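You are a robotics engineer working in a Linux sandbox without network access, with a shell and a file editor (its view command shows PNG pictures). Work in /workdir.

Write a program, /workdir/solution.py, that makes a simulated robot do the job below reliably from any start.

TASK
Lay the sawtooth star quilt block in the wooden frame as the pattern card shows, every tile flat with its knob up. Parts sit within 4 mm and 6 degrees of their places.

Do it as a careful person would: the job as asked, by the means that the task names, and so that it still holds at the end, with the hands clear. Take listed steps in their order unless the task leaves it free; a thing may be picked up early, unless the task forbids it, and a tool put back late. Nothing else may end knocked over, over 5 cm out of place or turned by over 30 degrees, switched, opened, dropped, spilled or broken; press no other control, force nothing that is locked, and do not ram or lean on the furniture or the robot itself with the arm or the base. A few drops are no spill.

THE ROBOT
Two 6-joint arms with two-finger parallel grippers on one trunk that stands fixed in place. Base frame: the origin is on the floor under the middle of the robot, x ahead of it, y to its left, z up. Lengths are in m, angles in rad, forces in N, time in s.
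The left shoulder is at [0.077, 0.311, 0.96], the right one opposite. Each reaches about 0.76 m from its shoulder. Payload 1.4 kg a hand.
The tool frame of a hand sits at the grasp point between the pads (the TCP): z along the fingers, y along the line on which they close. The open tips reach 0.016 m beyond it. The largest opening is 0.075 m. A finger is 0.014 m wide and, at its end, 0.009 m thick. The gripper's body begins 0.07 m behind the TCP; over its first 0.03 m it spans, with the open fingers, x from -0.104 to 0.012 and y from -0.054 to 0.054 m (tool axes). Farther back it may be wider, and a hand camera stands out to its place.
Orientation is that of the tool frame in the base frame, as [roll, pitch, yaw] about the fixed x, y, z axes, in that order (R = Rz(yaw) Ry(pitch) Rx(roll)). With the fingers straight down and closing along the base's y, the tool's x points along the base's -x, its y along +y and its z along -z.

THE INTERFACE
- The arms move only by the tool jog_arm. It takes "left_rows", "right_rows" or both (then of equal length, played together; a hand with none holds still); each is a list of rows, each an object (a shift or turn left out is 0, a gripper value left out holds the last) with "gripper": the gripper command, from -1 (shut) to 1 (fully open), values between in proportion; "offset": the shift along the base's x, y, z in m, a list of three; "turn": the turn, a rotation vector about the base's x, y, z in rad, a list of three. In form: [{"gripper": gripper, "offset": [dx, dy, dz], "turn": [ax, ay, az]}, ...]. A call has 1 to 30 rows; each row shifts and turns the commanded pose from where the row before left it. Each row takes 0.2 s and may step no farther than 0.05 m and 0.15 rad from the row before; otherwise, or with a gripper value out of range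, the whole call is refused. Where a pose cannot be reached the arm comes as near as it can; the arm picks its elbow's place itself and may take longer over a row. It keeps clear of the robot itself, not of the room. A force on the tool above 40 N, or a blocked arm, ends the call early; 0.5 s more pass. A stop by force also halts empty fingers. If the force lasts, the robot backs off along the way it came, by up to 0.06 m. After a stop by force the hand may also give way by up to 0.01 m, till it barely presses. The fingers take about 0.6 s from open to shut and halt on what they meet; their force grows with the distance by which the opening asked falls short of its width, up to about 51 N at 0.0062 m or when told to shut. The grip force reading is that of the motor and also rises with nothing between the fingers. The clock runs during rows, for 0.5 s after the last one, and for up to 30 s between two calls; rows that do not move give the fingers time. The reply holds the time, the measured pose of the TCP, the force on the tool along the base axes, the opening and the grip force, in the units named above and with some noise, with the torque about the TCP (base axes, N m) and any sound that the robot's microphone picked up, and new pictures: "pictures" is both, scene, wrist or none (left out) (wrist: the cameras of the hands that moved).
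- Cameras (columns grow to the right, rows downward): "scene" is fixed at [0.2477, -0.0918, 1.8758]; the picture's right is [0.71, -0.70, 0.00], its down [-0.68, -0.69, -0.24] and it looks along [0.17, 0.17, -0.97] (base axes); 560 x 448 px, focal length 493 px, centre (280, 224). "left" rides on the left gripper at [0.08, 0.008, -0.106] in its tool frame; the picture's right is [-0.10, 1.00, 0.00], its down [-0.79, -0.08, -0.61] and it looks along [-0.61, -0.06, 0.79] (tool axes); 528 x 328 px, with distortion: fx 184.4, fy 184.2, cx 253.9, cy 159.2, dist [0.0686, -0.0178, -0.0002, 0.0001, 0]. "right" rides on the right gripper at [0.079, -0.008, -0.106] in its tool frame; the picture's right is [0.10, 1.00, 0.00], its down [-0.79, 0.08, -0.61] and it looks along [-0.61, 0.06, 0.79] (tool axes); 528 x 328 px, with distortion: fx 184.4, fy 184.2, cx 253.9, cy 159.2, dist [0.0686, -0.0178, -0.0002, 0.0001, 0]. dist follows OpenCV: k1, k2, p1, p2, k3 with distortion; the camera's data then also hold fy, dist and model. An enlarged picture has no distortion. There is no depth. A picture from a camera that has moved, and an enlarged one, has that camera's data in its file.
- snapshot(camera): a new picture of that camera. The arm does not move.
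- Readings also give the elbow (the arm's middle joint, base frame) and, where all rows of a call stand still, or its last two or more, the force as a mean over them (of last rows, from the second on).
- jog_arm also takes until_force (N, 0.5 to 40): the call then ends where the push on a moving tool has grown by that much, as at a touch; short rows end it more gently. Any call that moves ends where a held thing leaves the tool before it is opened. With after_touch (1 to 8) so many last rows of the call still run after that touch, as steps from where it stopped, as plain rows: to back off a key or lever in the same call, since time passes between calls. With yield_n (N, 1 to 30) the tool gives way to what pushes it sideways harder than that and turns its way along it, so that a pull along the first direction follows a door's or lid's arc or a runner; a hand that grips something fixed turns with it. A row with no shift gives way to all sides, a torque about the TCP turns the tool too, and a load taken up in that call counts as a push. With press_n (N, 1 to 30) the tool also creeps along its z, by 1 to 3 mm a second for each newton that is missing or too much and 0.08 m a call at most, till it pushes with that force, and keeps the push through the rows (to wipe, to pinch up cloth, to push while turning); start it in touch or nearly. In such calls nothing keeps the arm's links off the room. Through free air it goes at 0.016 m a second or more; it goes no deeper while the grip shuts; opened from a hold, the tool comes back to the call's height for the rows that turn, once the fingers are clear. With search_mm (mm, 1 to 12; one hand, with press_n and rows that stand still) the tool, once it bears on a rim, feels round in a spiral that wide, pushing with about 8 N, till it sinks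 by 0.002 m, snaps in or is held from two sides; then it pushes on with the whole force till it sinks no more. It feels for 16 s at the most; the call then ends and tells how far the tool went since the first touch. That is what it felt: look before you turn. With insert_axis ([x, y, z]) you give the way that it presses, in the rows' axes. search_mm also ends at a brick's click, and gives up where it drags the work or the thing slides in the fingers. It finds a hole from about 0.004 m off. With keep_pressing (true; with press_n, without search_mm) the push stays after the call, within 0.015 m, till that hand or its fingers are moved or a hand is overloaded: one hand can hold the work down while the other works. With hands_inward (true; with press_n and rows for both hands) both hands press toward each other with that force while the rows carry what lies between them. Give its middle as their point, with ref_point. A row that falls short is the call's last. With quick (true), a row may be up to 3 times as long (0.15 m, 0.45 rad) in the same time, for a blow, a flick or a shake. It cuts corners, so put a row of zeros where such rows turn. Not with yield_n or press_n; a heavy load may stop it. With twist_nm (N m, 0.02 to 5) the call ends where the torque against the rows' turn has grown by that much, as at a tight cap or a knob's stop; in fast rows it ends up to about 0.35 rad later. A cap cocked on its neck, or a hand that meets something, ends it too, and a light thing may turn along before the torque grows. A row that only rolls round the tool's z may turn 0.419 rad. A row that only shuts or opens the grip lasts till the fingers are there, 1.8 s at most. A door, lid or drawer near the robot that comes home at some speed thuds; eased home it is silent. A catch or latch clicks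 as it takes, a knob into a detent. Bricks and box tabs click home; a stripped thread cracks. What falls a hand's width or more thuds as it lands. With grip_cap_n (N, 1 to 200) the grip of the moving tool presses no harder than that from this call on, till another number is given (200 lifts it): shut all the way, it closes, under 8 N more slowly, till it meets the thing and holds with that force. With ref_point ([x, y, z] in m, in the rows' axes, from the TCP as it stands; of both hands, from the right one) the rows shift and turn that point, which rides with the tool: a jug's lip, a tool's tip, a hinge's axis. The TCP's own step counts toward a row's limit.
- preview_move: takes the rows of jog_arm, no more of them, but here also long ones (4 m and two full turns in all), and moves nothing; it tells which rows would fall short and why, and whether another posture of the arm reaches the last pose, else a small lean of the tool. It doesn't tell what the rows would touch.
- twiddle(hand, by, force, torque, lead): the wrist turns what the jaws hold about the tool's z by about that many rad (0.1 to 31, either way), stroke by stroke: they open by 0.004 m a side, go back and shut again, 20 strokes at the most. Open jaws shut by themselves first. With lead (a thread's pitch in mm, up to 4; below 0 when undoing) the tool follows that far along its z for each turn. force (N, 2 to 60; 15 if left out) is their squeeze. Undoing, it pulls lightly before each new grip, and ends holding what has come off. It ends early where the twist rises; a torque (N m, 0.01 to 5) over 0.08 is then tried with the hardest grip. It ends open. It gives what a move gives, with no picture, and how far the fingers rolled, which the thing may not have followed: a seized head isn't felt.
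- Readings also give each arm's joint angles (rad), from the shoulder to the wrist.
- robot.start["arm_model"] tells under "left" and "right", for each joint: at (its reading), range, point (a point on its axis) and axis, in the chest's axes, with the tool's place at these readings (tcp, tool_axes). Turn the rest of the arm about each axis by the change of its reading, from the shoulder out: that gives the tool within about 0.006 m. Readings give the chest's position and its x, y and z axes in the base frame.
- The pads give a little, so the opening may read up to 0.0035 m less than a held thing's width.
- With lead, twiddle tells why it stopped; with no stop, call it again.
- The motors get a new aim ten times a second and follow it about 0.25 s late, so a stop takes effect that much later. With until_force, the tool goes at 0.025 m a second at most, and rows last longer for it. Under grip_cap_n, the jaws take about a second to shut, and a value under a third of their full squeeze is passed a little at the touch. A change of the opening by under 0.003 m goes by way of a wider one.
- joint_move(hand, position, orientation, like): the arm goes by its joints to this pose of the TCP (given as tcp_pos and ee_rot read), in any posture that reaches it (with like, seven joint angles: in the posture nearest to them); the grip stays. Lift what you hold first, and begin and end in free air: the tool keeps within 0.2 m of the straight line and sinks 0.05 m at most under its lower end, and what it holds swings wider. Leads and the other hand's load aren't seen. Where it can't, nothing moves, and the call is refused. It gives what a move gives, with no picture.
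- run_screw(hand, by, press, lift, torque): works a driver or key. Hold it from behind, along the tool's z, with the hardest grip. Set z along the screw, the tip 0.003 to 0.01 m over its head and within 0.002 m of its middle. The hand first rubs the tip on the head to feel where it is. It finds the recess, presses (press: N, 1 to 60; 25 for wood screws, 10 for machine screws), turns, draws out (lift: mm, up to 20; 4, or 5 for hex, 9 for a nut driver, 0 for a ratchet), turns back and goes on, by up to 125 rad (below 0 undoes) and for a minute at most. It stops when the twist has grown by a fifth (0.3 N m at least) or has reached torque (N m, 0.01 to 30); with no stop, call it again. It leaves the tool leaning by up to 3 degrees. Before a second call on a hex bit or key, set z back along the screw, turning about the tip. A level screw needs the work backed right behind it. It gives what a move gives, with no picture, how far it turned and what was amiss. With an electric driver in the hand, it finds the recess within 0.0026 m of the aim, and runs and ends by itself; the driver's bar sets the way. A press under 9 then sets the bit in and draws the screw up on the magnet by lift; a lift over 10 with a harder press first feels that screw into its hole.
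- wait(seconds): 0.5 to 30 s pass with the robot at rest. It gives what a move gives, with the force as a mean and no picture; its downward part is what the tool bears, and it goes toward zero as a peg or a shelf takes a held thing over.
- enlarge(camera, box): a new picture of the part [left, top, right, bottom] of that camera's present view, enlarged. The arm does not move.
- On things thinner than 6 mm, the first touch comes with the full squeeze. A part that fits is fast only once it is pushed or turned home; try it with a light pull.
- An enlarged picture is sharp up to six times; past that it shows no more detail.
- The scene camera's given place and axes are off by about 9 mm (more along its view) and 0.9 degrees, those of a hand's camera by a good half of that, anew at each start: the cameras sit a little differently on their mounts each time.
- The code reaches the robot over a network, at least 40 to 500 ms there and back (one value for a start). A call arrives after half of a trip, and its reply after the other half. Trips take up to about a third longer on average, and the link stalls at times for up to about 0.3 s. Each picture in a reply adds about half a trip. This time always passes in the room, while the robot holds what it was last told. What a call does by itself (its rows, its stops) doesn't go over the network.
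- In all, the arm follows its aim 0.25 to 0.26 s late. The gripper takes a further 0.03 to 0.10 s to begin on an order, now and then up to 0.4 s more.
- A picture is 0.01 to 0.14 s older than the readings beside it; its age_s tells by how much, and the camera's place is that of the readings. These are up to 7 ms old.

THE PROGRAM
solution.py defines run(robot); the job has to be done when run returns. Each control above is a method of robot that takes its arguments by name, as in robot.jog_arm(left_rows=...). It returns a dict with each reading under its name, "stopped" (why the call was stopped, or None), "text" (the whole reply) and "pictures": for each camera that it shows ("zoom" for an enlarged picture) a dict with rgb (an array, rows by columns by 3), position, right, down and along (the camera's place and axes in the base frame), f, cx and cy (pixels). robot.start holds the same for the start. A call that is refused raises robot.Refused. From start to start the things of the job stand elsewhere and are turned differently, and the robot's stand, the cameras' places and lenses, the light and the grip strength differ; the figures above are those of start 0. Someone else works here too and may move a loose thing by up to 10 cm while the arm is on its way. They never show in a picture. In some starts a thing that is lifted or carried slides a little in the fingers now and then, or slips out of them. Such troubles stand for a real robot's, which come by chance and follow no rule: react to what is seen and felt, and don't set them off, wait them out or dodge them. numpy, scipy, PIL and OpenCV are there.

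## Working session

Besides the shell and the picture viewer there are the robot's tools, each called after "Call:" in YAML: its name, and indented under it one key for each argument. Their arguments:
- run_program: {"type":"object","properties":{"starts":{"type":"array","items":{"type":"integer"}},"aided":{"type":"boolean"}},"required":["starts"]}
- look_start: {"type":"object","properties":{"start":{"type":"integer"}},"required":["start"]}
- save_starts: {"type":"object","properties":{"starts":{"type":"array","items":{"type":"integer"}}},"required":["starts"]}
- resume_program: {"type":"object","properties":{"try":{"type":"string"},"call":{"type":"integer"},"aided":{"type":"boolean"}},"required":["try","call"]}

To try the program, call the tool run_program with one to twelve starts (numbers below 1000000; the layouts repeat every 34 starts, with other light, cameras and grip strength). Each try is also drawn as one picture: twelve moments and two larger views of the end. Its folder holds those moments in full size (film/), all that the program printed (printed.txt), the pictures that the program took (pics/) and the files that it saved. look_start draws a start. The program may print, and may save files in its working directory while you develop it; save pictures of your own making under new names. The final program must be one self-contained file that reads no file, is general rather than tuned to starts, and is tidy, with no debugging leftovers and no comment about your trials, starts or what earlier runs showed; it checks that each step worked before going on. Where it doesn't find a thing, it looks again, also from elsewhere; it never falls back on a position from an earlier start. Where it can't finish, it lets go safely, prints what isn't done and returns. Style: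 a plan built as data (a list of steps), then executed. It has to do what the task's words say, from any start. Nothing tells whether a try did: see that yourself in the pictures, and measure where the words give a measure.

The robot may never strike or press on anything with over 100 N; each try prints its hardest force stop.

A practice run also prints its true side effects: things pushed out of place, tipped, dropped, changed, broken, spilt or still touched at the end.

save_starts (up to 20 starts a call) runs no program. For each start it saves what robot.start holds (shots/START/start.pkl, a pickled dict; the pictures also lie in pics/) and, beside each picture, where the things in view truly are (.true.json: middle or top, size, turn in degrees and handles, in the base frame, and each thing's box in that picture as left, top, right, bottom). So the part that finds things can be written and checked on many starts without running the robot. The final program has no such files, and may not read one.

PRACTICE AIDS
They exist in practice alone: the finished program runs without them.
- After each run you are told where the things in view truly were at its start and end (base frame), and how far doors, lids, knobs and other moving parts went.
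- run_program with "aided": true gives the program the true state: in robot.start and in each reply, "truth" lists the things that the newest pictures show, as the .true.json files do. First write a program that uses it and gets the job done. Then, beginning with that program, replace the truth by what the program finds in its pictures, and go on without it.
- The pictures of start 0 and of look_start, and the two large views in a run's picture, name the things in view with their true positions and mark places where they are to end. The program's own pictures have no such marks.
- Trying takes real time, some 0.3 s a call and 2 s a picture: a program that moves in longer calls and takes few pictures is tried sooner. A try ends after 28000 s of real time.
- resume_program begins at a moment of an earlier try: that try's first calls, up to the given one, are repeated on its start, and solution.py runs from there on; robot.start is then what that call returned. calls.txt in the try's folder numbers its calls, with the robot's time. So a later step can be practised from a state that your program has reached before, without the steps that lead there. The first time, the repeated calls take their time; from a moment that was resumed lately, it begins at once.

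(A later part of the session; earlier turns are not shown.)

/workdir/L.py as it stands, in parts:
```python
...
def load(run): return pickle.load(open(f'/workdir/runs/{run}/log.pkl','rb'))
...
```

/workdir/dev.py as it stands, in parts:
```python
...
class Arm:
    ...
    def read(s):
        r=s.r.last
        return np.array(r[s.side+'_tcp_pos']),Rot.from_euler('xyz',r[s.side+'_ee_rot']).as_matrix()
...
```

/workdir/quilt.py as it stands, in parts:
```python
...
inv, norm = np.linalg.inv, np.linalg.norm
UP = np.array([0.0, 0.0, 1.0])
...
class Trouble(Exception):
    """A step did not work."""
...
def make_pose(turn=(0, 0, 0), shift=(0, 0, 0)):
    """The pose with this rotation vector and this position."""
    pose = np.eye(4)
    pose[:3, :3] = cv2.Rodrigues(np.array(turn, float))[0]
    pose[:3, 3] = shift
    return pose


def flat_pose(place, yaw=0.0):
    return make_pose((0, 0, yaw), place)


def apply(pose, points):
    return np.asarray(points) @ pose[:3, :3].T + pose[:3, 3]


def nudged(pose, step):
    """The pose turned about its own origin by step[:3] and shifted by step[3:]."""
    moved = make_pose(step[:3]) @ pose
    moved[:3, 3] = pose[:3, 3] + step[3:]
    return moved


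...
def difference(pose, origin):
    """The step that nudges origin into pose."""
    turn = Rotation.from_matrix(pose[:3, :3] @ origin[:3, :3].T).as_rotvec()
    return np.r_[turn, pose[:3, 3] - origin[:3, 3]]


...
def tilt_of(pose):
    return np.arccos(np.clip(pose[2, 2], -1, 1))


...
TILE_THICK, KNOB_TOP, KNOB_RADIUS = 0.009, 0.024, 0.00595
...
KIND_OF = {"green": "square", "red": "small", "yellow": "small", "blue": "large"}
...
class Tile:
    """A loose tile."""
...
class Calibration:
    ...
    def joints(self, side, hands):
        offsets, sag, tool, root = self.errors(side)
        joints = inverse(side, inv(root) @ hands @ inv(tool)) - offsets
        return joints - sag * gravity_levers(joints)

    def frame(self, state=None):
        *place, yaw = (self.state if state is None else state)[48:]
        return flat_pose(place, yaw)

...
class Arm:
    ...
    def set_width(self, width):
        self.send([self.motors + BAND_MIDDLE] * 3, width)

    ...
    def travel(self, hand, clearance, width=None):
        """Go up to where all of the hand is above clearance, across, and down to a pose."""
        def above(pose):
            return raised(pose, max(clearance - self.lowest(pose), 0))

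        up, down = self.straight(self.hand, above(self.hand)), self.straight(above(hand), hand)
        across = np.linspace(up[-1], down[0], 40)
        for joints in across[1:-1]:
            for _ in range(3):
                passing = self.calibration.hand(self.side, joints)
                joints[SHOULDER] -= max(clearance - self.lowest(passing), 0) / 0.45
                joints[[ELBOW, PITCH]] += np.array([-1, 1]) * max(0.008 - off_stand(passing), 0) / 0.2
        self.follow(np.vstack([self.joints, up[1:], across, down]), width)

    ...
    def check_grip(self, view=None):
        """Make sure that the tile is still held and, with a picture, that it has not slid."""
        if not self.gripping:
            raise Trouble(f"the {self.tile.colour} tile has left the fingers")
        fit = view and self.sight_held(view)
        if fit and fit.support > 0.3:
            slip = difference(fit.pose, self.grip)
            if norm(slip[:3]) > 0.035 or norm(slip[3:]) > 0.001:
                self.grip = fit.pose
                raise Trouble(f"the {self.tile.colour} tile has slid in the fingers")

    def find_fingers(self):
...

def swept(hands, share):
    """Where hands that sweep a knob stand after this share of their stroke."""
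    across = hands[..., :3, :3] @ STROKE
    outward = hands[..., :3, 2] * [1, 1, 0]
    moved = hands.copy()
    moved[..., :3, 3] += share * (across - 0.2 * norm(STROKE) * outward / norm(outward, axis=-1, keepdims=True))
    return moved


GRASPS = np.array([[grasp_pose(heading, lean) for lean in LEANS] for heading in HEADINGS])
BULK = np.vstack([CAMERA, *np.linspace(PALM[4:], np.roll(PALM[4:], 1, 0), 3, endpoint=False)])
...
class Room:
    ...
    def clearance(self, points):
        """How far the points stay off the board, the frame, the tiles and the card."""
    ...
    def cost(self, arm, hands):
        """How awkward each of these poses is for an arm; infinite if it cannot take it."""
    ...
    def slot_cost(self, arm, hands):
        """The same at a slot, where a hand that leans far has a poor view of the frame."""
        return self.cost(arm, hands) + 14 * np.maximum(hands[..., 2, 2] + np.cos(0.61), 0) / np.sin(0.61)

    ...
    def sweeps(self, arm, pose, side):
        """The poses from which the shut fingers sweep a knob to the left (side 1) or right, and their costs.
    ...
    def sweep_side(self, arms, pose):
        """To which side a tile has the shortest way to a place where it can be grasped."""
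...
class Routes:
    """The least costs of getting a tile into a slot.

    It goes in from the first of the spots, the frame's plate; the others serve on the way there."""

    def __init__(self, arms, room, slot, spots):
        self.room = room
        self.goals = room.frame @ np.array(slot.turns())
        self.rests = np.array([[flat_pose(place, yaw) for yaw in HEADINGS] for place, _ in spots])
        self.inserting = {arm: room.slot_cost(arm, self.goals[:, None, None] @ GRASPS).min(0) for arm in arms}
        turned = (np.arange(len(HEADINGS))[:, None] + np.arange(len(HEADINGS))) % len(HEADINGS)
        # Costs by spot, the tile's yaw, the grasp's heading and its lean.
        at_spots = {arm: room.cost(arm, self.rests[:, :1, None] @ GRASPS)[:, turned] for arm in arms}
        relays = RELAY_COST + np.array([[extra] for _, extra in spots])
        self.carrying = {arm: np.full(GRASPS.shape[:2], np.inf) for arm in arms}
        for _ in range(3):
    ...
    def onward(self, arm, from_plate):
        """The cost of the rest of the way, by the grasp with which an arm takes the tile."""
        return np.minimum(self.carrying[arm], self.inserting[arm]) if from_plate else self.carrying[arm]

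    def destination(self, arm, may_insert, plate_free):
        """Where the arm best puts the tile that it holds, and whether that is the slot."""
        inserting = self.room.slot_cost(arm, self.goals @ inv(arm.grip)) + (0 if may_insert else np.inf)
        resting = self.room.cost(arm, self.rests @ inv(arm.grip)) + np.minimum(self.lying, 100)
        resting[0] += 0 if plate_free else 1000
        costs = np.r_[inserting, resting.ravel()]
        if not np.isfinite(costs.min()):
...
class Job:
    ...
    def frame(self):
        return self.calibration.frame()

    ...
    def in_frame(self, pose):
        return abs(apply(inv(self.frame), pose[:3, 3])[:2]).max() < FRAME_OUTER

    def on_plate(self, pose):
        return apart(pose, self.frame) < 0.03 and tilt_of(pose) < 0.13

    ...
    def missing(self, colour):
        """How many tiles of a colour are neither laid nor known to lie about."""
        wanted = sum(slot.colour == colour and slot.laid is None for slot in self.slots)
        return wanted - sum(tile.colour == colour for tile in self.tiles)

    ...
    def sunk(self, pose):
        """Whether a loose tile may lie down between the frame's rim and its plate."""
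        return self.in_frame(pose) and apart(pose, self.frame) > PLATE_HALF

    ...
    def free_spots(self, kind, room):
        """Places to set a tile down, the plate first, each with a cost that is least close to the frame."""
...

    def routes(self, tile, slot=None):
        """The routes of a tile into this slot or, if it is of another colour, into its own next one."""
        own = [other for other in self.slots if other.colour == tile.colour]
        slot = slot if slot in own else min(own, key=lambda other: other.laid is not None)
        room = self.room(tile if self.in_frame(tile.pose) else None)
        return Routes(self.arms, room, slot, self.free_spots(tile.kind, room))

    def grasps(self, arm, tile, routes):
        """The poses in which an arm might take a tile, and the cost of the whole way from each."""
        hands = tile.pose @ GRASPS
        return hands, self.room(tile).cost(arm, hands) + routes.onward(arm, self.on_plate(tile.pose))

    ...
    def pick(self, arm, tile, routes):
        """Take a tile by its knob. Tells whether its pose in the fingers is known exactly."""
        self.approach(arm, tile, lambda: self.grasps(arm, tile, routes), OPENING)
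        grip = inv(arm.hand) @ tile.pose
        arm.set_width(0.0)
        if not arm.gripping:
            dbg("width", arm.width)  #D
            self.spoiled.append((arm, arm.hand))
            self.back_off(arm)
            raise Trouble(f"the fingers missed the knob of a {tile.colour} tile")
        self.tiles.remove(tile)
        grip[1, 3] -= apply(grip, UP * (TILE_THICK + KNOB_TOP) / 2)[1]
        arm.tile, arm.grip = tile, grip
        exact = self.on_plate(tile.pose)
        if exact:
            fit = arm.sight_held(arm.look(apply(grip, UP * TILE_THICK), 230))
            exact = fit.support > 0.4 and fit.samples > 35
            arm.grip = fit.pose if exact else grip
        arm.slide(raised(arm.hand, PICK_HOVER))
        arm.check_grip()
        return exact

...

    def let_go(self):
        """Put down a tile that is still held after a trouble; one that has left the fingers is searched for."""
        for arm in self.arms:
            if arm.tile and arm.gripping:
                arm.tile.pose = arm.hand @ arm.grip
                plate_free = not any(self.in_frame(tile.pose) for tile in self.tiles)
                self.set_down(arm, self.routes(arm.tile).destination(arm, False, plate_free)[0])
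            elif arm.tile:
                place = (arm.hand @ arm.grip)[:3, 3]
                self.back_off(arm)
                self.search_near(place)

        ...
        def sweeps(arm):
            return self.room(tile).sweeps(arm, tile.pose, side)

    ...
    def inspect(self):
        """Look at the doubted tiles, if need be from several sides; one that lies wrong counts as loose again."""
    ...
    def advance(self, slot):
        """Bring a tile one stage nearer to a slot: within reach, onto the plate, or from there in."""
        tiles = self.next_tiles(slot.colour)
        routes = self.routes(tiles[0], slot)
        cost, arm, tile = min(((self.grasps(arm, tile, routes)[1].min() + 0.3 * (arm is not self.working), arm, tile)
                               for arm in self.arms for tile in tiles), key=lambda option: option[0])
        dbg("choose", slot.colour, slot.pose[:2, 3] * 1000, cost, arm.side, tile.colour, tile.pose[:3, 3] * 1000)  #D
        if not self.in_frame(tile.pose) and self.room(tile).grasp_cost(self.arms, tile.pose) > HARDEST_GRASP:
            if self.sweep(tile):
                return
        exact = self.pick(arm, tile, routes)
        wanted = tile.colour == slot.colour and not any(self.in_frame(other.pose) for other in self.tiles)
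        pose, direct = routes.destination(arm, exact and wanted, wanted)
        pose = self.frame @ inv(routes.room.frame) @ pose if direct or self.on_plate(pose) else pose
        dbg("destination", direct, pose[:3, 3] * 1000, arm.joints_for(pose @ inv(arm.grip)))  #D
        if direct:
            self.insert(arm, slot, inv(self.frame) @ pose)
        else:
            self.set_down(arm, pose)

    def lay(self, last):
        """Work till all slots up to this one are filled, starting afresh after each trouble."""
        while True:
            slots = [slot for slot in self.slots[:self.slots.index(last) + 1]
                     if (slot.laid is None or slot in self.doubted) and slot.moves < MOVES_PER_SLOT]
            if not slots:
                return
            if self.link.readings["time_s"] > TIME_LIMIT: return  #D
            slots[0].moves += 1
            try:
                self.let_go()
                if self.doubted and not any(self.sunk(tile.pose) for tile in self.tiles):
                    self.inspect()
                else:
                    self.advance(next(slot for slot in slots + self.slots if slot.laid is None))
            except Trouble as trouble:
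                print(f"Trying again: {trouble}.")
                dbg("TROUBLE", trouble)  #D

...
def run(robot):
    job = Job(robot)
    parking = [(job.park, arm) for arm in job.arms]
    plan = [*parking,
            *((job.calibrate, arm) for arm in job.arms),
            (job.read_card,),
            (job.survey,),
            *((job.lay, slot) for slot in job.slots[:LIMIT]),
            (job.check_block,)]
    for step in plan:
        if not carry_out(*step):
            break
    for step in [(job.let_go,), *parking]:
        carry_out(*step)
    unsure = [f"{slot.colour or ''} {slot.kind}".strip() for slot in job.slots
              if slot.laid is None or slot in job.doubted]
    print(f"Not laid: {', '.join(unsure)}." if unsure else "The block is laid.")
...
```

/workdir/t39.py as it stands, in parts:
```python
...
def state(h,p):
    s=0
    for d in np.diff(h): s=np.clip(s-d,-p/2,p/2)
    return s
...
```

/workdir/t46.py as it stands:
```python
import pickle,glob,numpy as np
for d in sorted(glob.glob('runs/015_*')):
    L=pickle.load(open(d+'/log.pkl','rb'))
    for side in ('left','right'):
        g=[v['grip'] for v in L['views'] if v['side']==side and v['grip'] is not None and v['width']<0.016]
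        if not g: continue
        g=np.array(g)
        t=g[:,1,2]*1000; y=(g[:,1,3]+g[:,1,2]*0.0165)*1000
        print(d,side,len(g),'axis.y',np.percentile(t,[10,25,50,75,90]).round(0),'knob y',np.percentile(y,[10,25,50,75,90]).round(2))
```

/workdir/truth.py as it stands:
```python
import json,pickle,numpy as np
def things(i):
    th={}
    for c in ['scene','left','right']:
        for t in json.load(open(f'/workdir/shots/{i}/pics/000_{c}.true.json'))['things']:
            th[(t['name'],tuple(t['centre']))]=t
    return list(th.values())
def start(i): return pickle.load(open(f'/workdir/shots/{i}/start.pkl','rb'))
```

```bash
cd /workdir && ls -la runs/015_*/log.pkl runs/016_*/log.pkl; sed -i 's/^    for side in/    if "views" not in L: continue\n    for side in/' t46.py; OMP_NUM_THREADS=1 python3 t46.py; df -h /workdir | tail -1
```

```text
-rw-r--r-- 1 agent agent      1313 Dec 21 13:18 runs/015_start11/log.pkl
-rw-r--r-- 1 agent agent 172955102 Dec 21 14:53 runs/015_start16/log.pkl
-rw-r--r-- 1 agent agent  35491804 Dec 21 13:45 runs/015_start22/log.pkl
-rw-r--r-- 1 agent agent 126288845 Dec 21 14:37 runs/015_start3/log.pkl
-rw-r--r-- 1 agent agent 100440626 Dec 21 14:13 runs/015_start5/log.pkl
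-rw-r--r-- 1 agent agent  41979630 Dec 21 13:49 runs/015_start7/log.pkl
-rw-r--r-- 1 agent agent   5514465 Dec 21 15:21 runs/016_start13/log.pkl
-rw-r--r-- 1 agent agent   5778977 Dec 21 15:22 runs/016_start23/log.pkl
-rw-r--r-- 1 agent agent   4387168 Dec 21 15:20 runs/016_start26/log.pkl
-rw-r--r-- 1 agent agent   4862223 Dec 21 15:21 runs/016_start31/log.pkl
runs/015_start16 left 365 axis.y [-9.  2.  6. 13. 27.] knob y [-0.2  -0.11 -0.03  0.1   0.22]
runs/015_start16 right 1424 axis.y [-31.  -8.   6.  19.  33.] knob y [-0.47 -0.16 -0.02  0.11  0.24]
runs/015_start22 left 111 axis.y [-29. -21.  -6.  -0.   6.] knob y [-0.64 -0.31 -0.25  0.05  0.25]
runs/015_start22 right 195 axis.y [-18.  -5.   3.  26.  44.] knob y [-0.15 -0.03  0.03  0.15  0.27]
runs/015_start3 left 449 axis.y [-20. -11.   1.  16.  39.] knob y [-0.37 -0.07  0.07  0.35  0.54]
runs/015_start3 right 833 axis.y [-24. -13.  -2.   5.  20.] knob y [-0.29 -0.14  0.05  0.15  0.22]
runs/015_start5 left 336 axis.y [-33. -18.   7.  29.  36.] knob y [-0.37 -0.21  0.1   0.27  0.4 ]
runs/015_start5 right 529 axis.y [-47. -22. -10.   2.  17.] knob y [-0.31 -0.09  0.03  0.24  0.4 ]
runs/015_start7 left 223 axis.y [-10.  -2.   5.  11.  18.] knob y [-0.17 -0.1   0.03  0.18  0.43]
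runs/015_start7 right 138 axis.y [-46. -32.  -5.   2.   7.] knob y [-0.62 -0.33 -0.01  0.12  0.19]
/dev/vda        252G  4.2G   78G   6% /
```

```bash
cd /workdir && cat > t46.py <<'E'
import pickle,glob,numpy as np
rows=[]
for d in sorted(glob.glob('runs/015_*')):
    L=pickle.load(open(d+'/log.pkl','rb'))
    if 'views' not in L: continue
    V=L['views']; i=0
    while i<len(V):
        if V[i]['grip'] is not None and V[i]['width']<0.016 and (i==0 or V[i-1]['grip'] is None):
            j=i
            while j<len(V) and V[j]['grip'] is not None: j+=1
            g=np.array([v['grip'] for v in V[i+1:j]])
            if len(g)>=4 and V[i-1]['side']==V[i]['side']:
                rows.append((V[i-1]['hand'][2,1]*1000,np.median(g[:,1,2])*1000,g[:,1,2].std()*1000,len(g),V[i]['grip'][1,2]*1000))
            i=j
        else: i+=1
    del L,V
R=np.array(rows); print(len(R)); print(np.corrcoef(R[:,0],R[:,1])[0,1],np.polyfit(R[:,0],R[:,1],1),R.std(0),np.median(R[:,2]))
print(np.corrcoef(R[:,4],R[:,1])[0,1],np.polyfit(R[:,4],R[:,1],1))
print(R[:40].round(0))
E
OMP_NUM_THREADS=1 python3 t46.py
```

```text
123
-0.13589831369828964 [-0.05156829 -2.80339857] [50.53899092 19.17764463  9.58299182 37.99307471 13.7711172 ] 7.053082347803236
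0.02834921953355768 [ 0.0394791  -2.49731143]
[[ 37.   4.   2.  10.  18.]
 [ -2.   9.   2.   8.   3.]
 [-10. -15.  13.   8.  -6.]
 [ -0.  13.   3.  10.   5.]
 [  5.  14.  18.  14.   6.]
 [  0.  -3.   8.  12.  10.]
 [ 38. -31.  30.  18.   4.]
 [  3.   8.   4.   8.  -1.]
 [  2.   8.   2.  10.  14.]
 [ -3.   6.   5.  14.  -7.]
 [ -1. -10.   5.  22.  -8.]
 [  9. -26.   5.  24. -12.]
 [  6.   4.   3.  12.  -9.]
 [  9.   9.   4.  67.   2.]
 [  8.   5.   4.  67.   2.]
 [ -4.  23.   6.  34.   4.]
 [ -7.   4.   7.  67.  -6.]
 [  5.   0.   6.  67.  -7.]
 [-13.  33.   4.  26.  -5.]
 [ 14. -34.  18.  67.  -3.]
 [ -2.  14.   5.  67.  -1.]
 [-26.  27.  10. 110.  -2.]
 [-19.  -4.  11. 152.  -5.]
 [ 10. -25.   7.  10.  -2.]
 [  9.   9.  18. 100.  -1.]
 [  1.  20.   8.  67. -35.]
 [ -6.  30.  74. 130. -12.]
 [  8.  11.  22. 100. -14.]
 [  4.  14.  30.  67.  30.]
 [  3.   5.   5. 133.  16.]
 [ 34.  -7.  16. 232.  71.]
 [ 44.   6.   8.  24.  24.]
 [ -4.  -4.   2.   9.  -0.]
 [  4.   6.   1.  10. -11.]
 [ -3.  -1.   5.   8.  -3.]
 [ -5.   1.   4.   8. -10.]
 [ 18.  -3.   7.  34. -23.]
 [ -6.  33.  12.  63.  -5.]
 [ -3. -32.  18.   8.  -6.]
 [  4.  25.  14.   6.  -2.]]
```

```bash
cd /workdir && python3 - <<'E'
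import re
def sub(f,a,b):
    s=open(f).read(); assert s.count(a)==1,(f,a,s.count(a)); open(f,'w').write(s.replace(a,b))
sub('src/d_arm.py','''        """Make sure that the tile is still held and, with a picture, that it has not slid."""''','''        """Make sure that the tile is still held and, with a picture, that it has not slid.

        The picture also refines what it tells whatever the tile's distance: its yaw and its place sideways."""''')
sub('src/d_arm.py','''            if norm(slip[:3]) > 0.035 or norm(slip[3:]) > 0.001:
                self.grip = fit.pose
                raise Trouble(f"the {self.tile.colour} tile has slid in the fingers")
''','''            if norm(slip[:3]) > 0.06 or norm(slip[3:]) > 0.0011:
                self.grip = fit.pose
                raise Trouble(f"the {self.tile.colour} tile has slid in the fingers")
            self.grip = nudged(self.grip, slip * [0.5, 0.5, 0.5, 0, 0.5, 0])
''')
sub('src/e_routes.py','''def swept(hands, share):''','''def squeezed(grip):
    """A tile's pose in the tool frame once the pads have centred its knob and set it straight between them."""
    middle = make_pose(shift=UP * (TILE_THICK + KNOB_TOP) / 2)
    knob = grip @ middle
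    return nudged(knob, np.r_[np.cross(knob[:3, 2], (0, -knob[1, 2], 0)), 0, -knob[1, 3], 0]) @ inv(middle)


def swept(hands, share):''')
sub('src/f_job.py','''        grip = inv(arm.hand) @ tile.pose
        arm.set_width(0.0)''','''        grip = squeezed(inv(arm.hand) @ tile.pose)
        dbg("unsqueezed", 1000 * difference(inv(arm.hand) @ tile.pose, grip))  #D
        arm.set_width(0.0)''')
sub('src/f_job.py','''        grip[1, 3] -= apply(grip, UP * (TILE_THICK + KNOB_TOP) / 2)[1]
''','')
sub('src/e_routes.py','''    It goes in from the first of the spots, the frame's plate; the others serve on the way there."""

    def __init__(self, arms, room, slot, spots):
        self.room = room
''','''    It goes in from the first of the spots, the frame's plate; the others serve on the way there,
    and for a tile that is not due yet."""

    def __init__(self, arms, room, slot, spots, due):
        self.room, self.due = room, due
''')
sub('src/e_routes.py','''        for _ in range(3):
            self.lying = np.min([(at_spots[arm] + self.carrying[arm]).min((2, 3)) for arm in arms], 0)
            self.lying[0] = np.min([(at_spots[arm][0] + self.onward(arm, True)).min((1, 2)) for arm in arms], 0)
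            self.lying += relays
''','''        for rounds_left in (2, 1, 0):
            self.lying = np.min([(at_spots[arm] + self.carrying[arm]).min((2, 3)) for arm in arms], 0)
            self.lying[0] = np.min([(at_spots[arm][0] + np.minimum(self.carrying[arm], self.inserting[arm])).min((1, 2))
                                    for arm in arms], 0)
            self.lying = np.minimum(self.lying + relays, 100)
            self.lying[0] += 0 if due or rounds_left else 1000
''')
sub('src/e_routes.py','''        return np.minimum(self.carrying[arm], self.inserting[arm]) if from_plate else self.carrying[arm]

    def destination(self, arm, may_insert, plate_free):
        """Where the arm best puts the tile that it holds, and whether that is the slot."""
        inserting = self.room.slot_cost(arm, self.goals @ inv(arm.grip)) + (0 if may_insert else np.inf)
        resting = self.room.cost(arm, self.rests @ inv(arm.grip)) + np.minimum(self.lying, 100)
        resting[0] += 0 if plate_free else 1000
''','''        return np.minimum(self.carrying[arm], self.inserting[arm] if from_plate and self.due else np.inf)

    def destination(self, arm, exact):
        """Where the arm best puts the tile that it holds, and whether that is the slot."""
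        inserting = self.room.slot_cost(arm, self.goals @ inv(arm.grip)) + (0 if exact and self.due else np.inf)
        resting = self.room.cost(arm, self.rests @ inv(arm.grip)) + self.lying
''')
sub('src/f_job.py','''    def routes(self, tile, slot=None):
        """The routes of a tile into this slot or, if it is of another colour, into its own next one."""
        own = [other for other in self.slots if other.colour == tile.colour]
        slot = slot if slot in own else min(own, key=lambda other: other.laid is not None)
        room = self.room(tile if self.in_frame(tile.pose) else None)
        return Routes(self.arms, room, slot, self.free_spots(tile.kind, room))
''','''    def routes(self, tile, slot):
        """The routes of a tile into this slot or, if it is of another colour, into its own next one."""
        due = tile.colour == slot.colour and all(other is tile for other in self.tiles if self.in_frame(other.pose))
        own = [other for other in self.slots if other.colour == tile.colour]
        slot = slot if slot in own else min(own, key=lambda other: other.laid is not None)
        room = self.room(tile if self.in_frame(tile.pose) else None)
        return Routes(self.arms, room, slot, self.free_spots(tile.kind, room), due)
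''')
sub('src/f_job.py','''    def let_go(self):''','''    def let_go(self, slot):''')
sub('src/f_job.py','''                plate_free = not any(self.in_frame(tile.pose) for tile in self.tiles)
                self.set_down(arm, self.routes(arm.tile).destination(arm, False, plate_free)[0])
''','''                self.set_down(arm, self.routes(arm.tile, slot).destination(arm, False)[0])
''')
sub('src/f_job.py','''        exact = self.pick(arm, tile, routes)
        wanted = tile.colour == slot.colour and not any(self.in_frame(other.pose) for other in self.tiles)
        pose, direct = routes.destination(arm, exact and wanted, wanted)
''','''        pose, direct = routes.destination(arm, self.pick(arm, tile, routes))
''')
sub('src/f_job.py','''                self.let_go()
                if self.doubted and not any(self.sunk(tile.pose) for tile in self.tiles):
                    self.inspect()
                else:
                    self.advance(next(slot for slot in slots + self.slots if slot.laid is None))
''','''                self.let_go(slots[0])
                empty = [slot for slot in slots + self.slots if slot.laid is None]
                if empty and (not self.doubted or any(self.sunk(tile.pose) for tile in self.tiles)):
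                    self.advance(empty[0])
                else:
                    self.inspect()
''')
sub('src/f_job.py','''[(job.let_go,), *parking]''','''[(job.let_go, job.slots[0]), *parking]''')
E
python3 build.py && cat > plan_sim.py <<'E'
# offline planning check on the true layouts: ideal picks and placements
import quilt as Q, sys, time
from quilt import *
from truth import things,start
Q.dbg=lambda *a:None
class Rb:
    def __init__(s,i): s.start=start(i)
rng=np.random.default_rng(0)
class Sim(Job):
    def survey(self,l=None): raise Trouble('survey')
    def pick(self,arm,tile,routes):
        hands,costs=self.grasps(arm,tile,routes)
        if not np.isfinite(costs.min()): raise Trouble('cannot get at %s %s'%(tile.colour,tile.pose[:3,3].round(3)))
        hand=hands.reshape(-1,4,4)[costs.argmin()]
        c=self.room(tile).cost(arm,hand[None])[0]
        self.log.append('%s%s%.0f/%.1f'%('P' if self.on_plate(tile.pose) else 'T',arm.side[0],np.degrees(np.pi-tilt_of(hand)),c)); self.worst=max(self.worst,c)
        self.tiles.remove(tile); arm.tile=tile; arm.grip=squeezed(inv(nudged(hand,rng.normal(size=6)*[.015,.015,.03,.001,.001,.001]))@tile.pose); self.working=arm
        return self.on_plate(tile.pose)
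    def set_down(self,arm,pose):
        c=self.room().cost(arm,(pose@inv(arm.grip))[None])[0]
        self.log[-1]+='>%s%.1f'%('P' if self.on_plate(pose) else 'T',c); self.worst=max(self.worst,c)
        arm.tile.pose=nudged(pose,rng.normal(size=6)*[0,0,.03,.002,.002,0]); self.tiles.append(arm.tile); arm.tile=arm.grip=None
    def insert(self,arm,slot,goal):
        c=self.room().slot_cost(arm,(self.frame@goal@inv(arm.grip))[None])[0]
        self.log[-1]+='>S%.1f |'%c; self.worstslot=max(self.worstslot,c)
        slot.laid=make_pose(shift=slot.snug/2)@goal; arm.tile=arm.grip=None
    def sweep(self,tile):
        side=self.room(tile).sweep_side(self.arms,tile.pose)
        S={a:self.room(tile).sweeps(a,tile.pose,side) for a in self.arms}
        arm=min(self.arms,key=lambda a:S[a][1].min()); hands,costs=S[arm]
        if not np.isfinite(costs.min()): self.log.append('NOSWEEP%s'%tile.pose[:3,3].round(3)); return False
        h=hands.reshape(-1,4,4)[costs.argmin()]
        was=tile.pose[:3,3].copy()
        tile.pose=nudged(tile.pose,0.55*difference(swept(h,1),h)*[0,0,0,1,1,0])
        self.log.append('W%s%d %.0f/%.1f%s>%s edge %.3f'%(arm.side[0],side,np.degrees(np.pi-tilt_of(h)),costs.min(),was[:2].round(3),tile.pose[:2,3].round(3),self.frame[0,3]+.18))
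        return True
def sim(i):
    job=Sim(Rb(i)); job.log=[]; job.worst=job.worstslot=0; T=things(i); F=[t for t in T if 'frame' in t['name']][0]
    job.calibration.state[48:52]=(*F['centre'][:2],0.748,(np.radians(F['yaw'])+np.pi/4)%(np.pi/2)-np.pi/4)
    for s,c in zip(job.slots,['green']*4+['red']*4+['yellow']*4+['blue']*4): s.colour=c
    for t in T:
        if 'tile' in t['name']:
            c={'sq':'green','sm':'red','la':'blue'}[t['name'][:2]]
            if c=='red' and job.missing('red')<=job.missing('yellow'): c='yellow'
            job.tiles.append(Tile(c,flat_pose((*t['centre'][:2],t['centre'][2]-0.012),np.radians(t['yaw'])))); job.ground.append(t['centre'][:2])
    for c in KIND_OF:
        while job.missing(c)>0:
            sp=job.free_spots(KIND_OF[c],job.room()); job.tiles.append(Tile(c,flat_pose(sp[rng.integers(1,len(sp))][0],rng.uniform(0,6))))
    t0=time.time()
    for s in job.slots: job.lay(s)
    print(i,F['centre'][:2],'moves',sum(s.moves for s in job.slots),'left',sum(s.laid is None for s in job.slots),'worst %.1f slot %.1f'%(job.worst,job.worstslot),'%.0fs'%(time.time()-t0),[l for l in job.log if l[0] in 'WN'],flush=True)
    return job
if __name__=='__main__':
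    for i in map(int,sys.argv[1:]):
        job=sim(i)
        if len(sys.argv)==2: print(' '.join(job.log))
E
OMP_NUM_THREADS=1 python3 - <<'E'
from quilt import *
g=inv(nudged(GRASPS[3,5],np.array([.03,.02,.01,.001,.002,0])))
print(squeezed(g).round(4),g.round(4))
E
OMP_NUM_THREADS=1 python3 plan_sim.py 26
```

```text
[[-0.6641 -0.6777 -0.3159  0.0084]
 [-0.7142  0.6999  0.     -0.    ]
 [ 0.2211  0.2256 -0.9488  0.0273]
 [ 0.      0.      0.      1.    ]] [[-0.672  -0.6698 -0.3157  0.0084]
 [-0.7138  0.6995  0.0353 -0.0017]
 [ 0.1972  0.2491 -0.9482  0.0273]
 [ 0.      0.      0.      1.    ]]
Trying again: cannot get at green [ 0.774 -0.264  0.74 ].
Trying again: cannot get at green [ 0.774 -0.264  0.74 ].
Trying again: cannot get at green [ 0.774 -0.264  0.74 ].
Trying again: cannot get at green [ 0.774 -0.264  0.74 ].
Trying again: cannot get at green [ 0.774 -0.264  0.74 ].
Trying again: cannot get at green [ 0.774 -0.264  0.74 ].
Trying again: cannot get at green [ 0.774 -0.264  0.74 ].
Trying again: cannot get at green [ 0.774 -0.264  0.74 ].
Trying again: cannot get at green [ 0.774 -0.264  0.74 ].
Trying again: cannot get at green [ 0.774 -0.264  0.74 ].
Trying again: cannot get at green [ 0.774 -0.264  0.74 ].
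Trying again: cannot get at green [ 0.774 -0.264  0.74 ].
Trying again: cannot get at green [ 0.774 -0.264  0.74 ].
Trying again: cannot get at green [ 0.774 -0.264  0.74 ].
Trying again: cannot get at green [ 0.774 -0.264  0.74 ].
Trying again: cannot get at green [ 0.774 -0.264  0.74 ].
Trying again: cannot get at green [ 0.774 -0.264  0.74 ].
Trying again: cannot get at green [ 0.774 -0.264  0.74 ].
Trying again: cannot get at red [ 0.751 -0.12   0.74 ].
Trying again: cannot get at red [ 0.751 -0.12   0.74 ].
Trying again: cannot get at red [ 0.751 -0.12   0.74 ].
Trying again: cannot get at red [ 0.751 -0.12   0.74 ].
Trying again: cannot get at red [ 0.751 -0.12   0.74 ].
Trying again: cannot get at red [ 0.751 -0.12   0.74 ].
Trying again: cannot get at red [ 0.751 -0.12   0.74 ].
Trying again: cannot get at red [ 0.751 -0.12   0.74 ].
Trying again: cannot get at red [ 0.751 -0.12   0.74 ].
Trying again: cannot get at red [ 0.751 -0.12   0.74 ].
Trying again: cannot get at red [ 0.751 -0.12   0.74 ].
Trying again: cannot get at red [ 0.751 -0.12   0.74 ].
Trying again: cannot get at red [ 0.751 -0.12   0.74 ].
Trying again: cannot get at red [ 0.751 -0.12   0.74 ].
Trying again: cannot get at red [ 0.751 -0.12   0.74 ].
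Trying again: cannot get at red [ 0.751 -0.12   0.74 ].
Trying again: cannot get at red [ 0.751 -0.12   0.74 ].
Trying again: cannot get at red [ 0.751 -0.12   0.74 ].
Trying again: cannot get at red [ 0.751 -0.12   0.74 ].
Trying again: cannot get at red [ 0.751 -0.12   0.74 ].
Trying again: cannot get at red [ 0.751 -0.12   0.74 ].
Trying again: cannot get at red [ 0.751 -0.12   0.74 ].
Trying again: cannot get at red [ 0.751 -0.12   0.74 ].
Trying again: cannot get at red [ 0.751 -0.12   0.74 ].
Trying again: cannot get at red [ 0.751 -0.12   0.74 ].
Trying again: cannot get at red [ 0.751 -0.12   0.74 ].
Trying again: cannot get at red [ 0.751 -0.12   0.74 ].
Trying again: cannot get at red [ 0.751 -0.12   0.74 ].
Trying again: cannot get at red [ 0.751 -0.12   0.74 ].
Trying again: cannot get at red [ 0.751 -0.12   0.74 ].
Trying again: cannot get at red [ 0.751 -0.12   0.74 ].
Trying again: cannot get at red [ 0.751 -0.12   0.74 ].
Trying again: cannot get at red [ 0.751 -0.12   0.74 ].
Trying again: cannot get at red [ 0.751 -0.12   0.74 ].
Trying again: cannot get at red [ 0.751 -0.12   0.74 ].
Trying again: cannot get at red [ 0.751 -0.12   0.74 ].
Trying again: cannot get at blue [0.735 0.051 0.74 ].
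Trying again: cannot get at blue [0.735 0.051 0.74 ].
Trying again: cannot get at blue [0.735 0.051 0.74 ].
Trying again: cannot get at blue [0.735 0.051 0.74 ].
Trying again: cannot get at blue [0.735 0.051 0.74 ].
Trying again: cannot get at blue [0.735 0.051 0.74 ].
Trying again: cannot get at blue [0.735 0.051 0.74 ].
Trying again: cannot get at blue [0.735 0.051 0.74 ].
Trying again: cannot get at blue [0.735 0.051 0.74 ].
Trying again: cannot get at blue [0.735 0.051 0.74 ].
Trying again: cannot get at blue [0.735 0.051 0.74 ].
Trying again: cannot get at blue [0.735 0.051 0.74 ].
Trying again: cannot get at blue [0.735 0.051 0.74 ].
Trying again: cannot get at blue [0.735 0.051 0.74 ].
Trying again: cannot get at blue [0.735 0.051 0.74 ].
Trying again: cannot get at blue [0.735 0.051 0.74 ].
Trying again: cannot get at blue [0.735 0.051 0.74 ].
Trying again: cannot get at blue [0.735 0.051 0.74 ].
26 [0.52, -0.09] moves 96 left 4 worst 0.8 slot 0.6 33s ['NOSWEEP[ 0.774 -0.264  0.74 ]', 'NOSWEEP[ 0.774 -0.264  0.74 ]', 'NOSWEEP[ 0.774 -0.264  0.74 ]', 'NOSWEEP[ 0.774 -0.264  0.74 ]', 'NOSWEEP[ 0.774 -0.264  0.74 ]', 'NOSWEEP[ 0.774 -0.264  0.74 ]', 'NOSWEEP[ 0.774 -0.264  0.74 ]', 'NOSWEEP[ 0.774 -0.264  0.74 ]', 'NOSWEEP[ 0.774 -0.264  0.74 ]', 'NOSWEEP[ 0.774 -0.264  0.74 ]', 'NOSWEEP[ 0.774 -0.264  0.74 ]', 'NOSWEEP[ 0.774 -0.264  0.74 ]', 'NOSWEEP[ 0.774 -0.264  0.74 ]', 'NOSWEEP[ 0.774 -0.264  0.74 ]', 'NOSWEEP[ 0.774 -0.264  0.74 ]', 'NOSWEEP[ 0.774 -0.264  0.74 ]', 'NOSWEEP[ 0.774 -0.264  0.74 ]', 'NOSWEEP[ 0.774 -0.264  0.74 ]', 'NOSWEEP[ 0.751 -0.12   0.74 ]', 'NOSWEEP[ 0.751 -0.12   0.74 ]', 'NOSWEEP[ 0.751 -0.12   0.74 ]', 'NOSWEEP[ 0.751 -0.12   0.74 ]', 'NOSWEEP[ 0.751 -0.12   0.74 ]', 'NOSWEEP[ 0.751 -0.12   0.74 ]', 'NOSWEEP[ 0.751 -0.12   0.74 ]', 'NOSWEEP[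 0.751 -0.12   0.74 ]', 'NOSWEEP[ 0.751 -0.12   0.74 ]', 'NOSWEEP[ 0.751 -0.12   0.74 ]', 'NOSWEEP[ 0.751 -0.12   0.74 ]', 'NOSWEEP[ 0.751 -0.12   0.74 ]', 'NOSWEEP[ 0.751 -0.12   0.74 ]', 'NOSWEEP[ 0.751 -0.12   0.74 ]', 'NOSWEEP[ 0.751 -0.12   0.74 ]', 'NOSWEEP[ 0.751 -0.12   0.74 ]', 'NOSWEEP[ 0.751 -0.12   0.74 ]', 'NOSWEEP[ 0.751 -0.12   0.74 ]', 'NOSWEEP[ 0.751 -0.12   0.74 ]', 'NOSWEEP[ 0.751 -0.12   0.74 ]', 'NOSWEEP[ 0.751 -0.12   0.74 ]', 'NOSWEEP[ 0.751 -0.12   0.74 ]', 'NOSWEEP[ 0.751 -0.12   0.74 ]', 'NOSWEEP[ 0.751 -0.12   0.74 ]', 'NOSWEEP[ 0.751 -0.12   0.74 ]', 'NOSWEEP[ 0.751 -0.12   0.74 ]', 'NOSWEEP[ 0.751 -0.12   0.74 ]', 'NOSWEEP[ 0.751 -0.12   0.74 ]', 'NOSWEEP[ 0.751 -0.12   0.74 ]', 'NOSWEEP[ 0.751 -0.12   0.74 ]', 'NOSWEEP[ 0.751 -0.12   0.74 ]', 'NOSWEEP[ 0.751 -0.12   0.74 ]', 'NOSWEEP[ 0.751 -0.12   0.74 ]', 'NOSWEEP[ 0.751 -0.12   0.74 ]', 'NOSWEEP[ 0.751 -0.12   0.74 ]', 'NOSWEEP[ 0.751 -0.12   0.74 ]', 'NOSWEEP[0.735 0.051 0.74 ]', 'NOSWEEP[0.735 0.051 0.74 ]', 'NOSWEEP[0.735 0.051 0.74 ]', 'NOSWEEP[0.735 0.051 0.74 ]', 'NOSWEEP[0.735 0.051 0.74 ]', 'NOSWEEP[0.735 0.051 0.74 ]', 'NOSWEEP[0.735 0.051 0.74 ]', 'NOSWEEP[0.735 0.051 0.74 ]', 'NOSWEEP[0.735 0.051 0.74 ]', 'NOSWEEP[0.735 0.051 0.74 ]', 'NOSWEEP[0.735 0.051 0.74 ]', 'NOSWEEP[0.735 0.051 0.74 ]', 'NOSWEEP[0.735 0.051 0.74 ]', 'NOSWEEP[0.735 0.051 0.74 ]', 'NOSWEEP[0.735 0.051 0.74 ]', 'NOSWEEP[0.735 0.051 0.74 ]', 'NOSWEEP[0.735 0.051 0.74 ]', 'NOSWEEP[0.735 0.051 0.74 ]']
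Tr12/0.1>P0.2 Pr35/0.5>S0.6 | Tr12/0.1>P0.3 Pr12/0.2>S0.1 | Tl35/0.5>P0.7 Pr18/0.1>S0.2 | NOSWEEP[ 0.774 -0.264  0.74 ] NOSWEEP[ 0.774 -0.264  0.74 ] NOSWEEP[ 0.774 -0.264  0.74 ] NOSWEEP[ 0.774 -0.264  0.74 ] NOSWEEP[ 0.774 -0.264  0.74 ] NOSWEEP[ 0.774 -0.264  0.74 ] NOSWEEP[ 0.774 -0.264  0.74 ] NOSWEEP[ 0.774 -0.264  0.74 ] NOSWEEP[ 0.774 -0.264  0.74 ] NOSWEEP[ 0.774 -0.264  0.74 ] NOSWEEP[ 0.774 -0.264  0.74 ] NOSWEEP[ 0.774 -0.264  0.74 ] NOSWEEP[ 0.774 -0.264  0.74 ] NOSWEEP[ 0.774 -0.264  0.74 ] NOSWEEP[ 0.774 -0.264  0.74 ] NOSWEEP[ 0.774 -0.264  0.74 ] NOSWEEP[ 0.774 -0.264  0.74 ] NOSWEEP[ 0.774 -0.264  0.74 ] Tr12/0.1>P0.2 Pr30/0.4>S0.5 | Tr40/0.8>P0.8 Pr18/0.2>S0.3 | NOSWEEP[ 0.751 -0.12   0.74 ] NOSWEEP[ 0.751 -0.12   0.74 ] NOSWEEP[ 0.751 -0.12   0.74 ] NOSWEEP[ 0.751 -0.12   0.74 ] NOSWEEP[ 0.751 -0.12   0.74 ] NOSWEEP[ 0.751 -0.12   0.74 ] NOSWEEP[ 0.751 -0.12   0.74 ] NOSWEEP[ 0.751 -0.12   0.74 ] NOSWEEP[ 0.751 -0.12   0.74 ] NOSWEEP[ 0.751 -0.12   0.74 ] NOSWEEP[ 0.751 -0.12   0.74 ] NOSWEEP[ 0.751 -0.12   0.74 ] NOSWEEP[ 0.751 -0.12   0.74 ] NOSWEEP[ 0.751 -0.12   0.74 ] NOSWEEP[ 0.751 -0.12   0.74 ] NOSWEEP[ 0.751 -0.12   0.74 ] NOSWEEP[ 0.751 -0.12   0.74 ] NOSWEEP[ 0.751 -0.12   0.74 ] NOSWEEP[ 0.751 -0.12   0.74 ] NOSWEEP[ 0.751 -0.12   0.74 ] NOSWEEP[ 0.751 -0.12   0.74 ] NOSWEEP[ 0.751 -0.12   0.74 ] NOSWEEP[ 0.751 -0.12   0.74 ] NOSWEEP[ 0.751 -0.12   0.74 ] NOSWEEP[ 0.751 -0.12   0.74 ] NOSWEEP[ 0.751 -0.12   0.74 ] NOSWEEP[ 0.751 -0.12   0.74 ] NOSWEEP[ 0.751 -0.12   0.74 ] NOSWEEP[ 0.751 -0.12   0.74 ] NOSWEEP[ 0.751 -0.12   0.74 ] NOSWEEP[ 0.751 -0.12   0.74 ] NOSWEEP[ 0.751 -0.12   0.74 ] NOSWEEP[ 0.751 -0.12   0.74 ] NOSWEEP[ 0.751 -0.12   0.74 ] NOSWEEP[ 0.751 -0.12   0.74 ] NOSWEEP[ 0.751 -0.12   0.74 ] Tr12/0.1>P0.1 Pr24/0.3>S0.3 | Tr12/0.1>P0.2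 Pr24/0.3>S0.3 | Tr24/0.3>P0.3 Pr12/0.2>S0.1 | Tr40/0.8>P0.7 Pr0/0.3>S0.0 | Tr12/0.1>P0.3 Pr30/0.4>S0.4 | Tr30/0.7>P0.4 Pr24/0.3>S0.2 | Tl35/0.5>P0.6 Pr0/0.4>S0.0 | NOSWEEP[0.735 0.051 0.74 ] NOSWEEP[0.735 0.051 0.74 ] NOSWEEP[0.735 0.051 0.74 ] NOSWEEP[0.735 0.051 0.74 ] NOSWEEP[0.735 0.051 0.74 ] NOSWEEP[0.735 0.051 0.74 ] NOSWEEP[0.735 0.051 0.74 ] NOSWEEP[0.735 0.051 0.74 ] NOSWEEP[0.735 0.051 0.74 ] NOSWEEP[0.735 0.051 0.74 ] NOSWEEP[0.735 0.051 0.74 ] NOSWEEP[0.735 0.051 0.74 ] NOSWEEP[0.735 0.051 0.74 ] NOSWEEP[0.735 0.051 0.74 ] NOSWEEP[0.735 0.051 0.74 ] NOSWEEP[0.735 0.051 0.74 ] NOSWEEP[0.735 0.051 0.74 ] NOSWEEP[0.735 0.051 0.74 ]
```

```bash
cd /workdir && sed -i 's/^Q.dbg=lambda \*a:None/Q.dbg=lambda *a:None; Q.print=lambda *a:None/; s/\[l for l in job.log if l\[0\] in .WN.\]/list(dict.fromkeys(l for l in job.log if l[0] in "WN"))[:8]/; s/print(. ..join(job.log))/print(" ".join(job.log)[:1500])/' plan_sim.py && cat > t47.py <<'E'
from quilt import *
from truth import start
np.set_printoptions(precision=3,suppress=True,linewidth=200)
class Rb:
    def __init__(s,i): s.start=start(i)
job=Job(Rb(26)); job.calibration.state[48:51]=(.52,-.09,.748)
arm=job.arms[1]; room=job.room()
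for p in [(0.774,-0.264,0.74),(0.751,-.12,.74)]:
  for side in (1,-1):
    hands,c=room.sweeps(arm,flat_pose(p),side)
    print(p,side,c.T)
    for k in (3,5,7):
      for sh in (0,1):
        h=swept(hands[k,0],sh); print(k,sh,arm.calibration.joints('right',h),h[:3,3],room.clearance(apply(h,BULK)).min().round(4))
E
OMP_NUM_THREADS=1 python3 t47.py; grep -n "sweep" -A25 solution.py | sed -n 1,70p
```

```text
(0.774, -0.264, 0.74) 1 [[  inf   inf   inf   inf   inf 3.081 2.85  3.091]
 [  inf   inf   inf   inf   inf   inf   inf 3.888]
 [  inf   inf   inf   inf   inf   inf   inf   inf]]
3 0 [-0.059  1.651  0.172  0.536  0.077  1.493] [ 0.771 -0.285  0.765] 0.0286
3 1 [ 0.059  1.438  0.612  0.306 -0.006  1.577] [ 0.753 -0.216  0.765] 0.0286
5 0 [-0.061  1.489  0.587  0.178  0.087  1.5  ] [ 0.77  -0.285  0.764] 0.0182
5 1 [ 0.059  1.354  0.871  0.027 -0.007  1.576] [ 0.752 -0.216  0.764] 0.0182
7 0 [-0.063  1.426  0.812 -0.088  0.095  1.509] [ 0.769 -0.285  0.763] 0.0076
7 1 [ 0.059  1.33   1.019 -0.202 -0.008  1.576] [ 0.751 -0.216  0.763] 0.0076
(0.774, -0.264, 0.74) -1 [[  inf   inf   inf   inf   inf 3.081 2.85  3.091]
 [  inf   inf   inf   inf   inf   inf   inf 3.888]
 [  inf   inf   inf   inf   inf   inf   inf   inf]]
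3 0 [ 0.16   1.651  0.172  0.536 -0.077 -1.493] [ 0.769 -0.243  0.765] 0.0286
3 1 [ 0.042  1.438  0.612  0.306  0.006 -1.577] [ 0.758 -0.314  0.765] 0.0286
5 0 [ 0.162  1.489  0.587  0.178 -0.087 -1.5  ] [ 0.768 -0.243  0.764] 0.0182
5 1 [ 0.042  1.354  0.871  0.027  0.007 -1.576] [ 0.757 -0.314  0.764] 0.0182
7 0 [ 0.164  1.426  0.812 -0.088 -0.095 -1.509] [ 0.767 -0.243  0.763] 0.0076
7 1 [ 0.041  1.33   1.019 -0.202  0.008 -1.576] [ 0.756 -0.314  0.763] 0.0076
(0.751, -0.12, 0.74) 1 [[  inf   inf   inf   inf 4.554 3.109 3.127 3.208]
 [  inf   inf   inf   inf   inf   inf   inf   inf]
 [  inf   inf   inf   inf   inf   inf   inf   inf]]
3 0 [0.145 1.648 0.178 0.533 0.077 1.493] [ 0.752 -0.141  0.765] 0.0286
3 1 [ 0.263  1.43   0.63   0.297 -0.006  1.577] [ 0.721 -0.077  0.765] 0.0136
5 0 [0.143 1.48  0.606 0.169 0.087 1.5  ] [ 0.751 -0.142  0.764] 0.0182
5 1 [ 0.264  1.349  0.881  0.021 -0.007  1.576] [ 0.72  -0.077  0.764] 0.0033
7 0 [ 0.141  1.42   0.824 -0.094  0.095  1.509] [ 0.75  -0.142  0.763] 0.0076
7 1 [ 0.264  1.327  1.027 -0.207 -0.008  1.576] [ 0.719 -0.078  0.763] 0.0026
(0.751, -0.12, 0.74) -1 [[  inf   inf   inf   inf 5.493 4.262   inf   inf]
 [  inf   inf   inf   inf   inf   inf 4.627 3.764]
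 [  inf   inf   inf   inf   inf   inf   inf   inf]]
3 0 [ 0.364  1.648  0.178  0.533 -0.077 -1.493] [ 0.742 -0.101  0.765] 0.0136
3 1 [ 0.246  1.43   0.63   0.297  0.006 -1.577] [ 0.746 -0.172  0.765] 0.0136
5 0 [ 0.367  1.48   0.606  0.169 -0.087 -1.5  ] [ 0.74  -0.101  0.764] 0.0032
5 1 [ 0.246  1.349  0.881  0.021  0.007 -1.576] [ 0.745 -0.172  0.764] 0.0048
7 0 [ 0.369  1.42   0.824 -0.094 -0.095 -1.509] [ 0.739 -0.101  0.763] 0.0
7 1 [ 0.246  1.327  1.027 -0.207  0.008 -1.576] [ 0.744 -0.173  0.763] 0.0041
```

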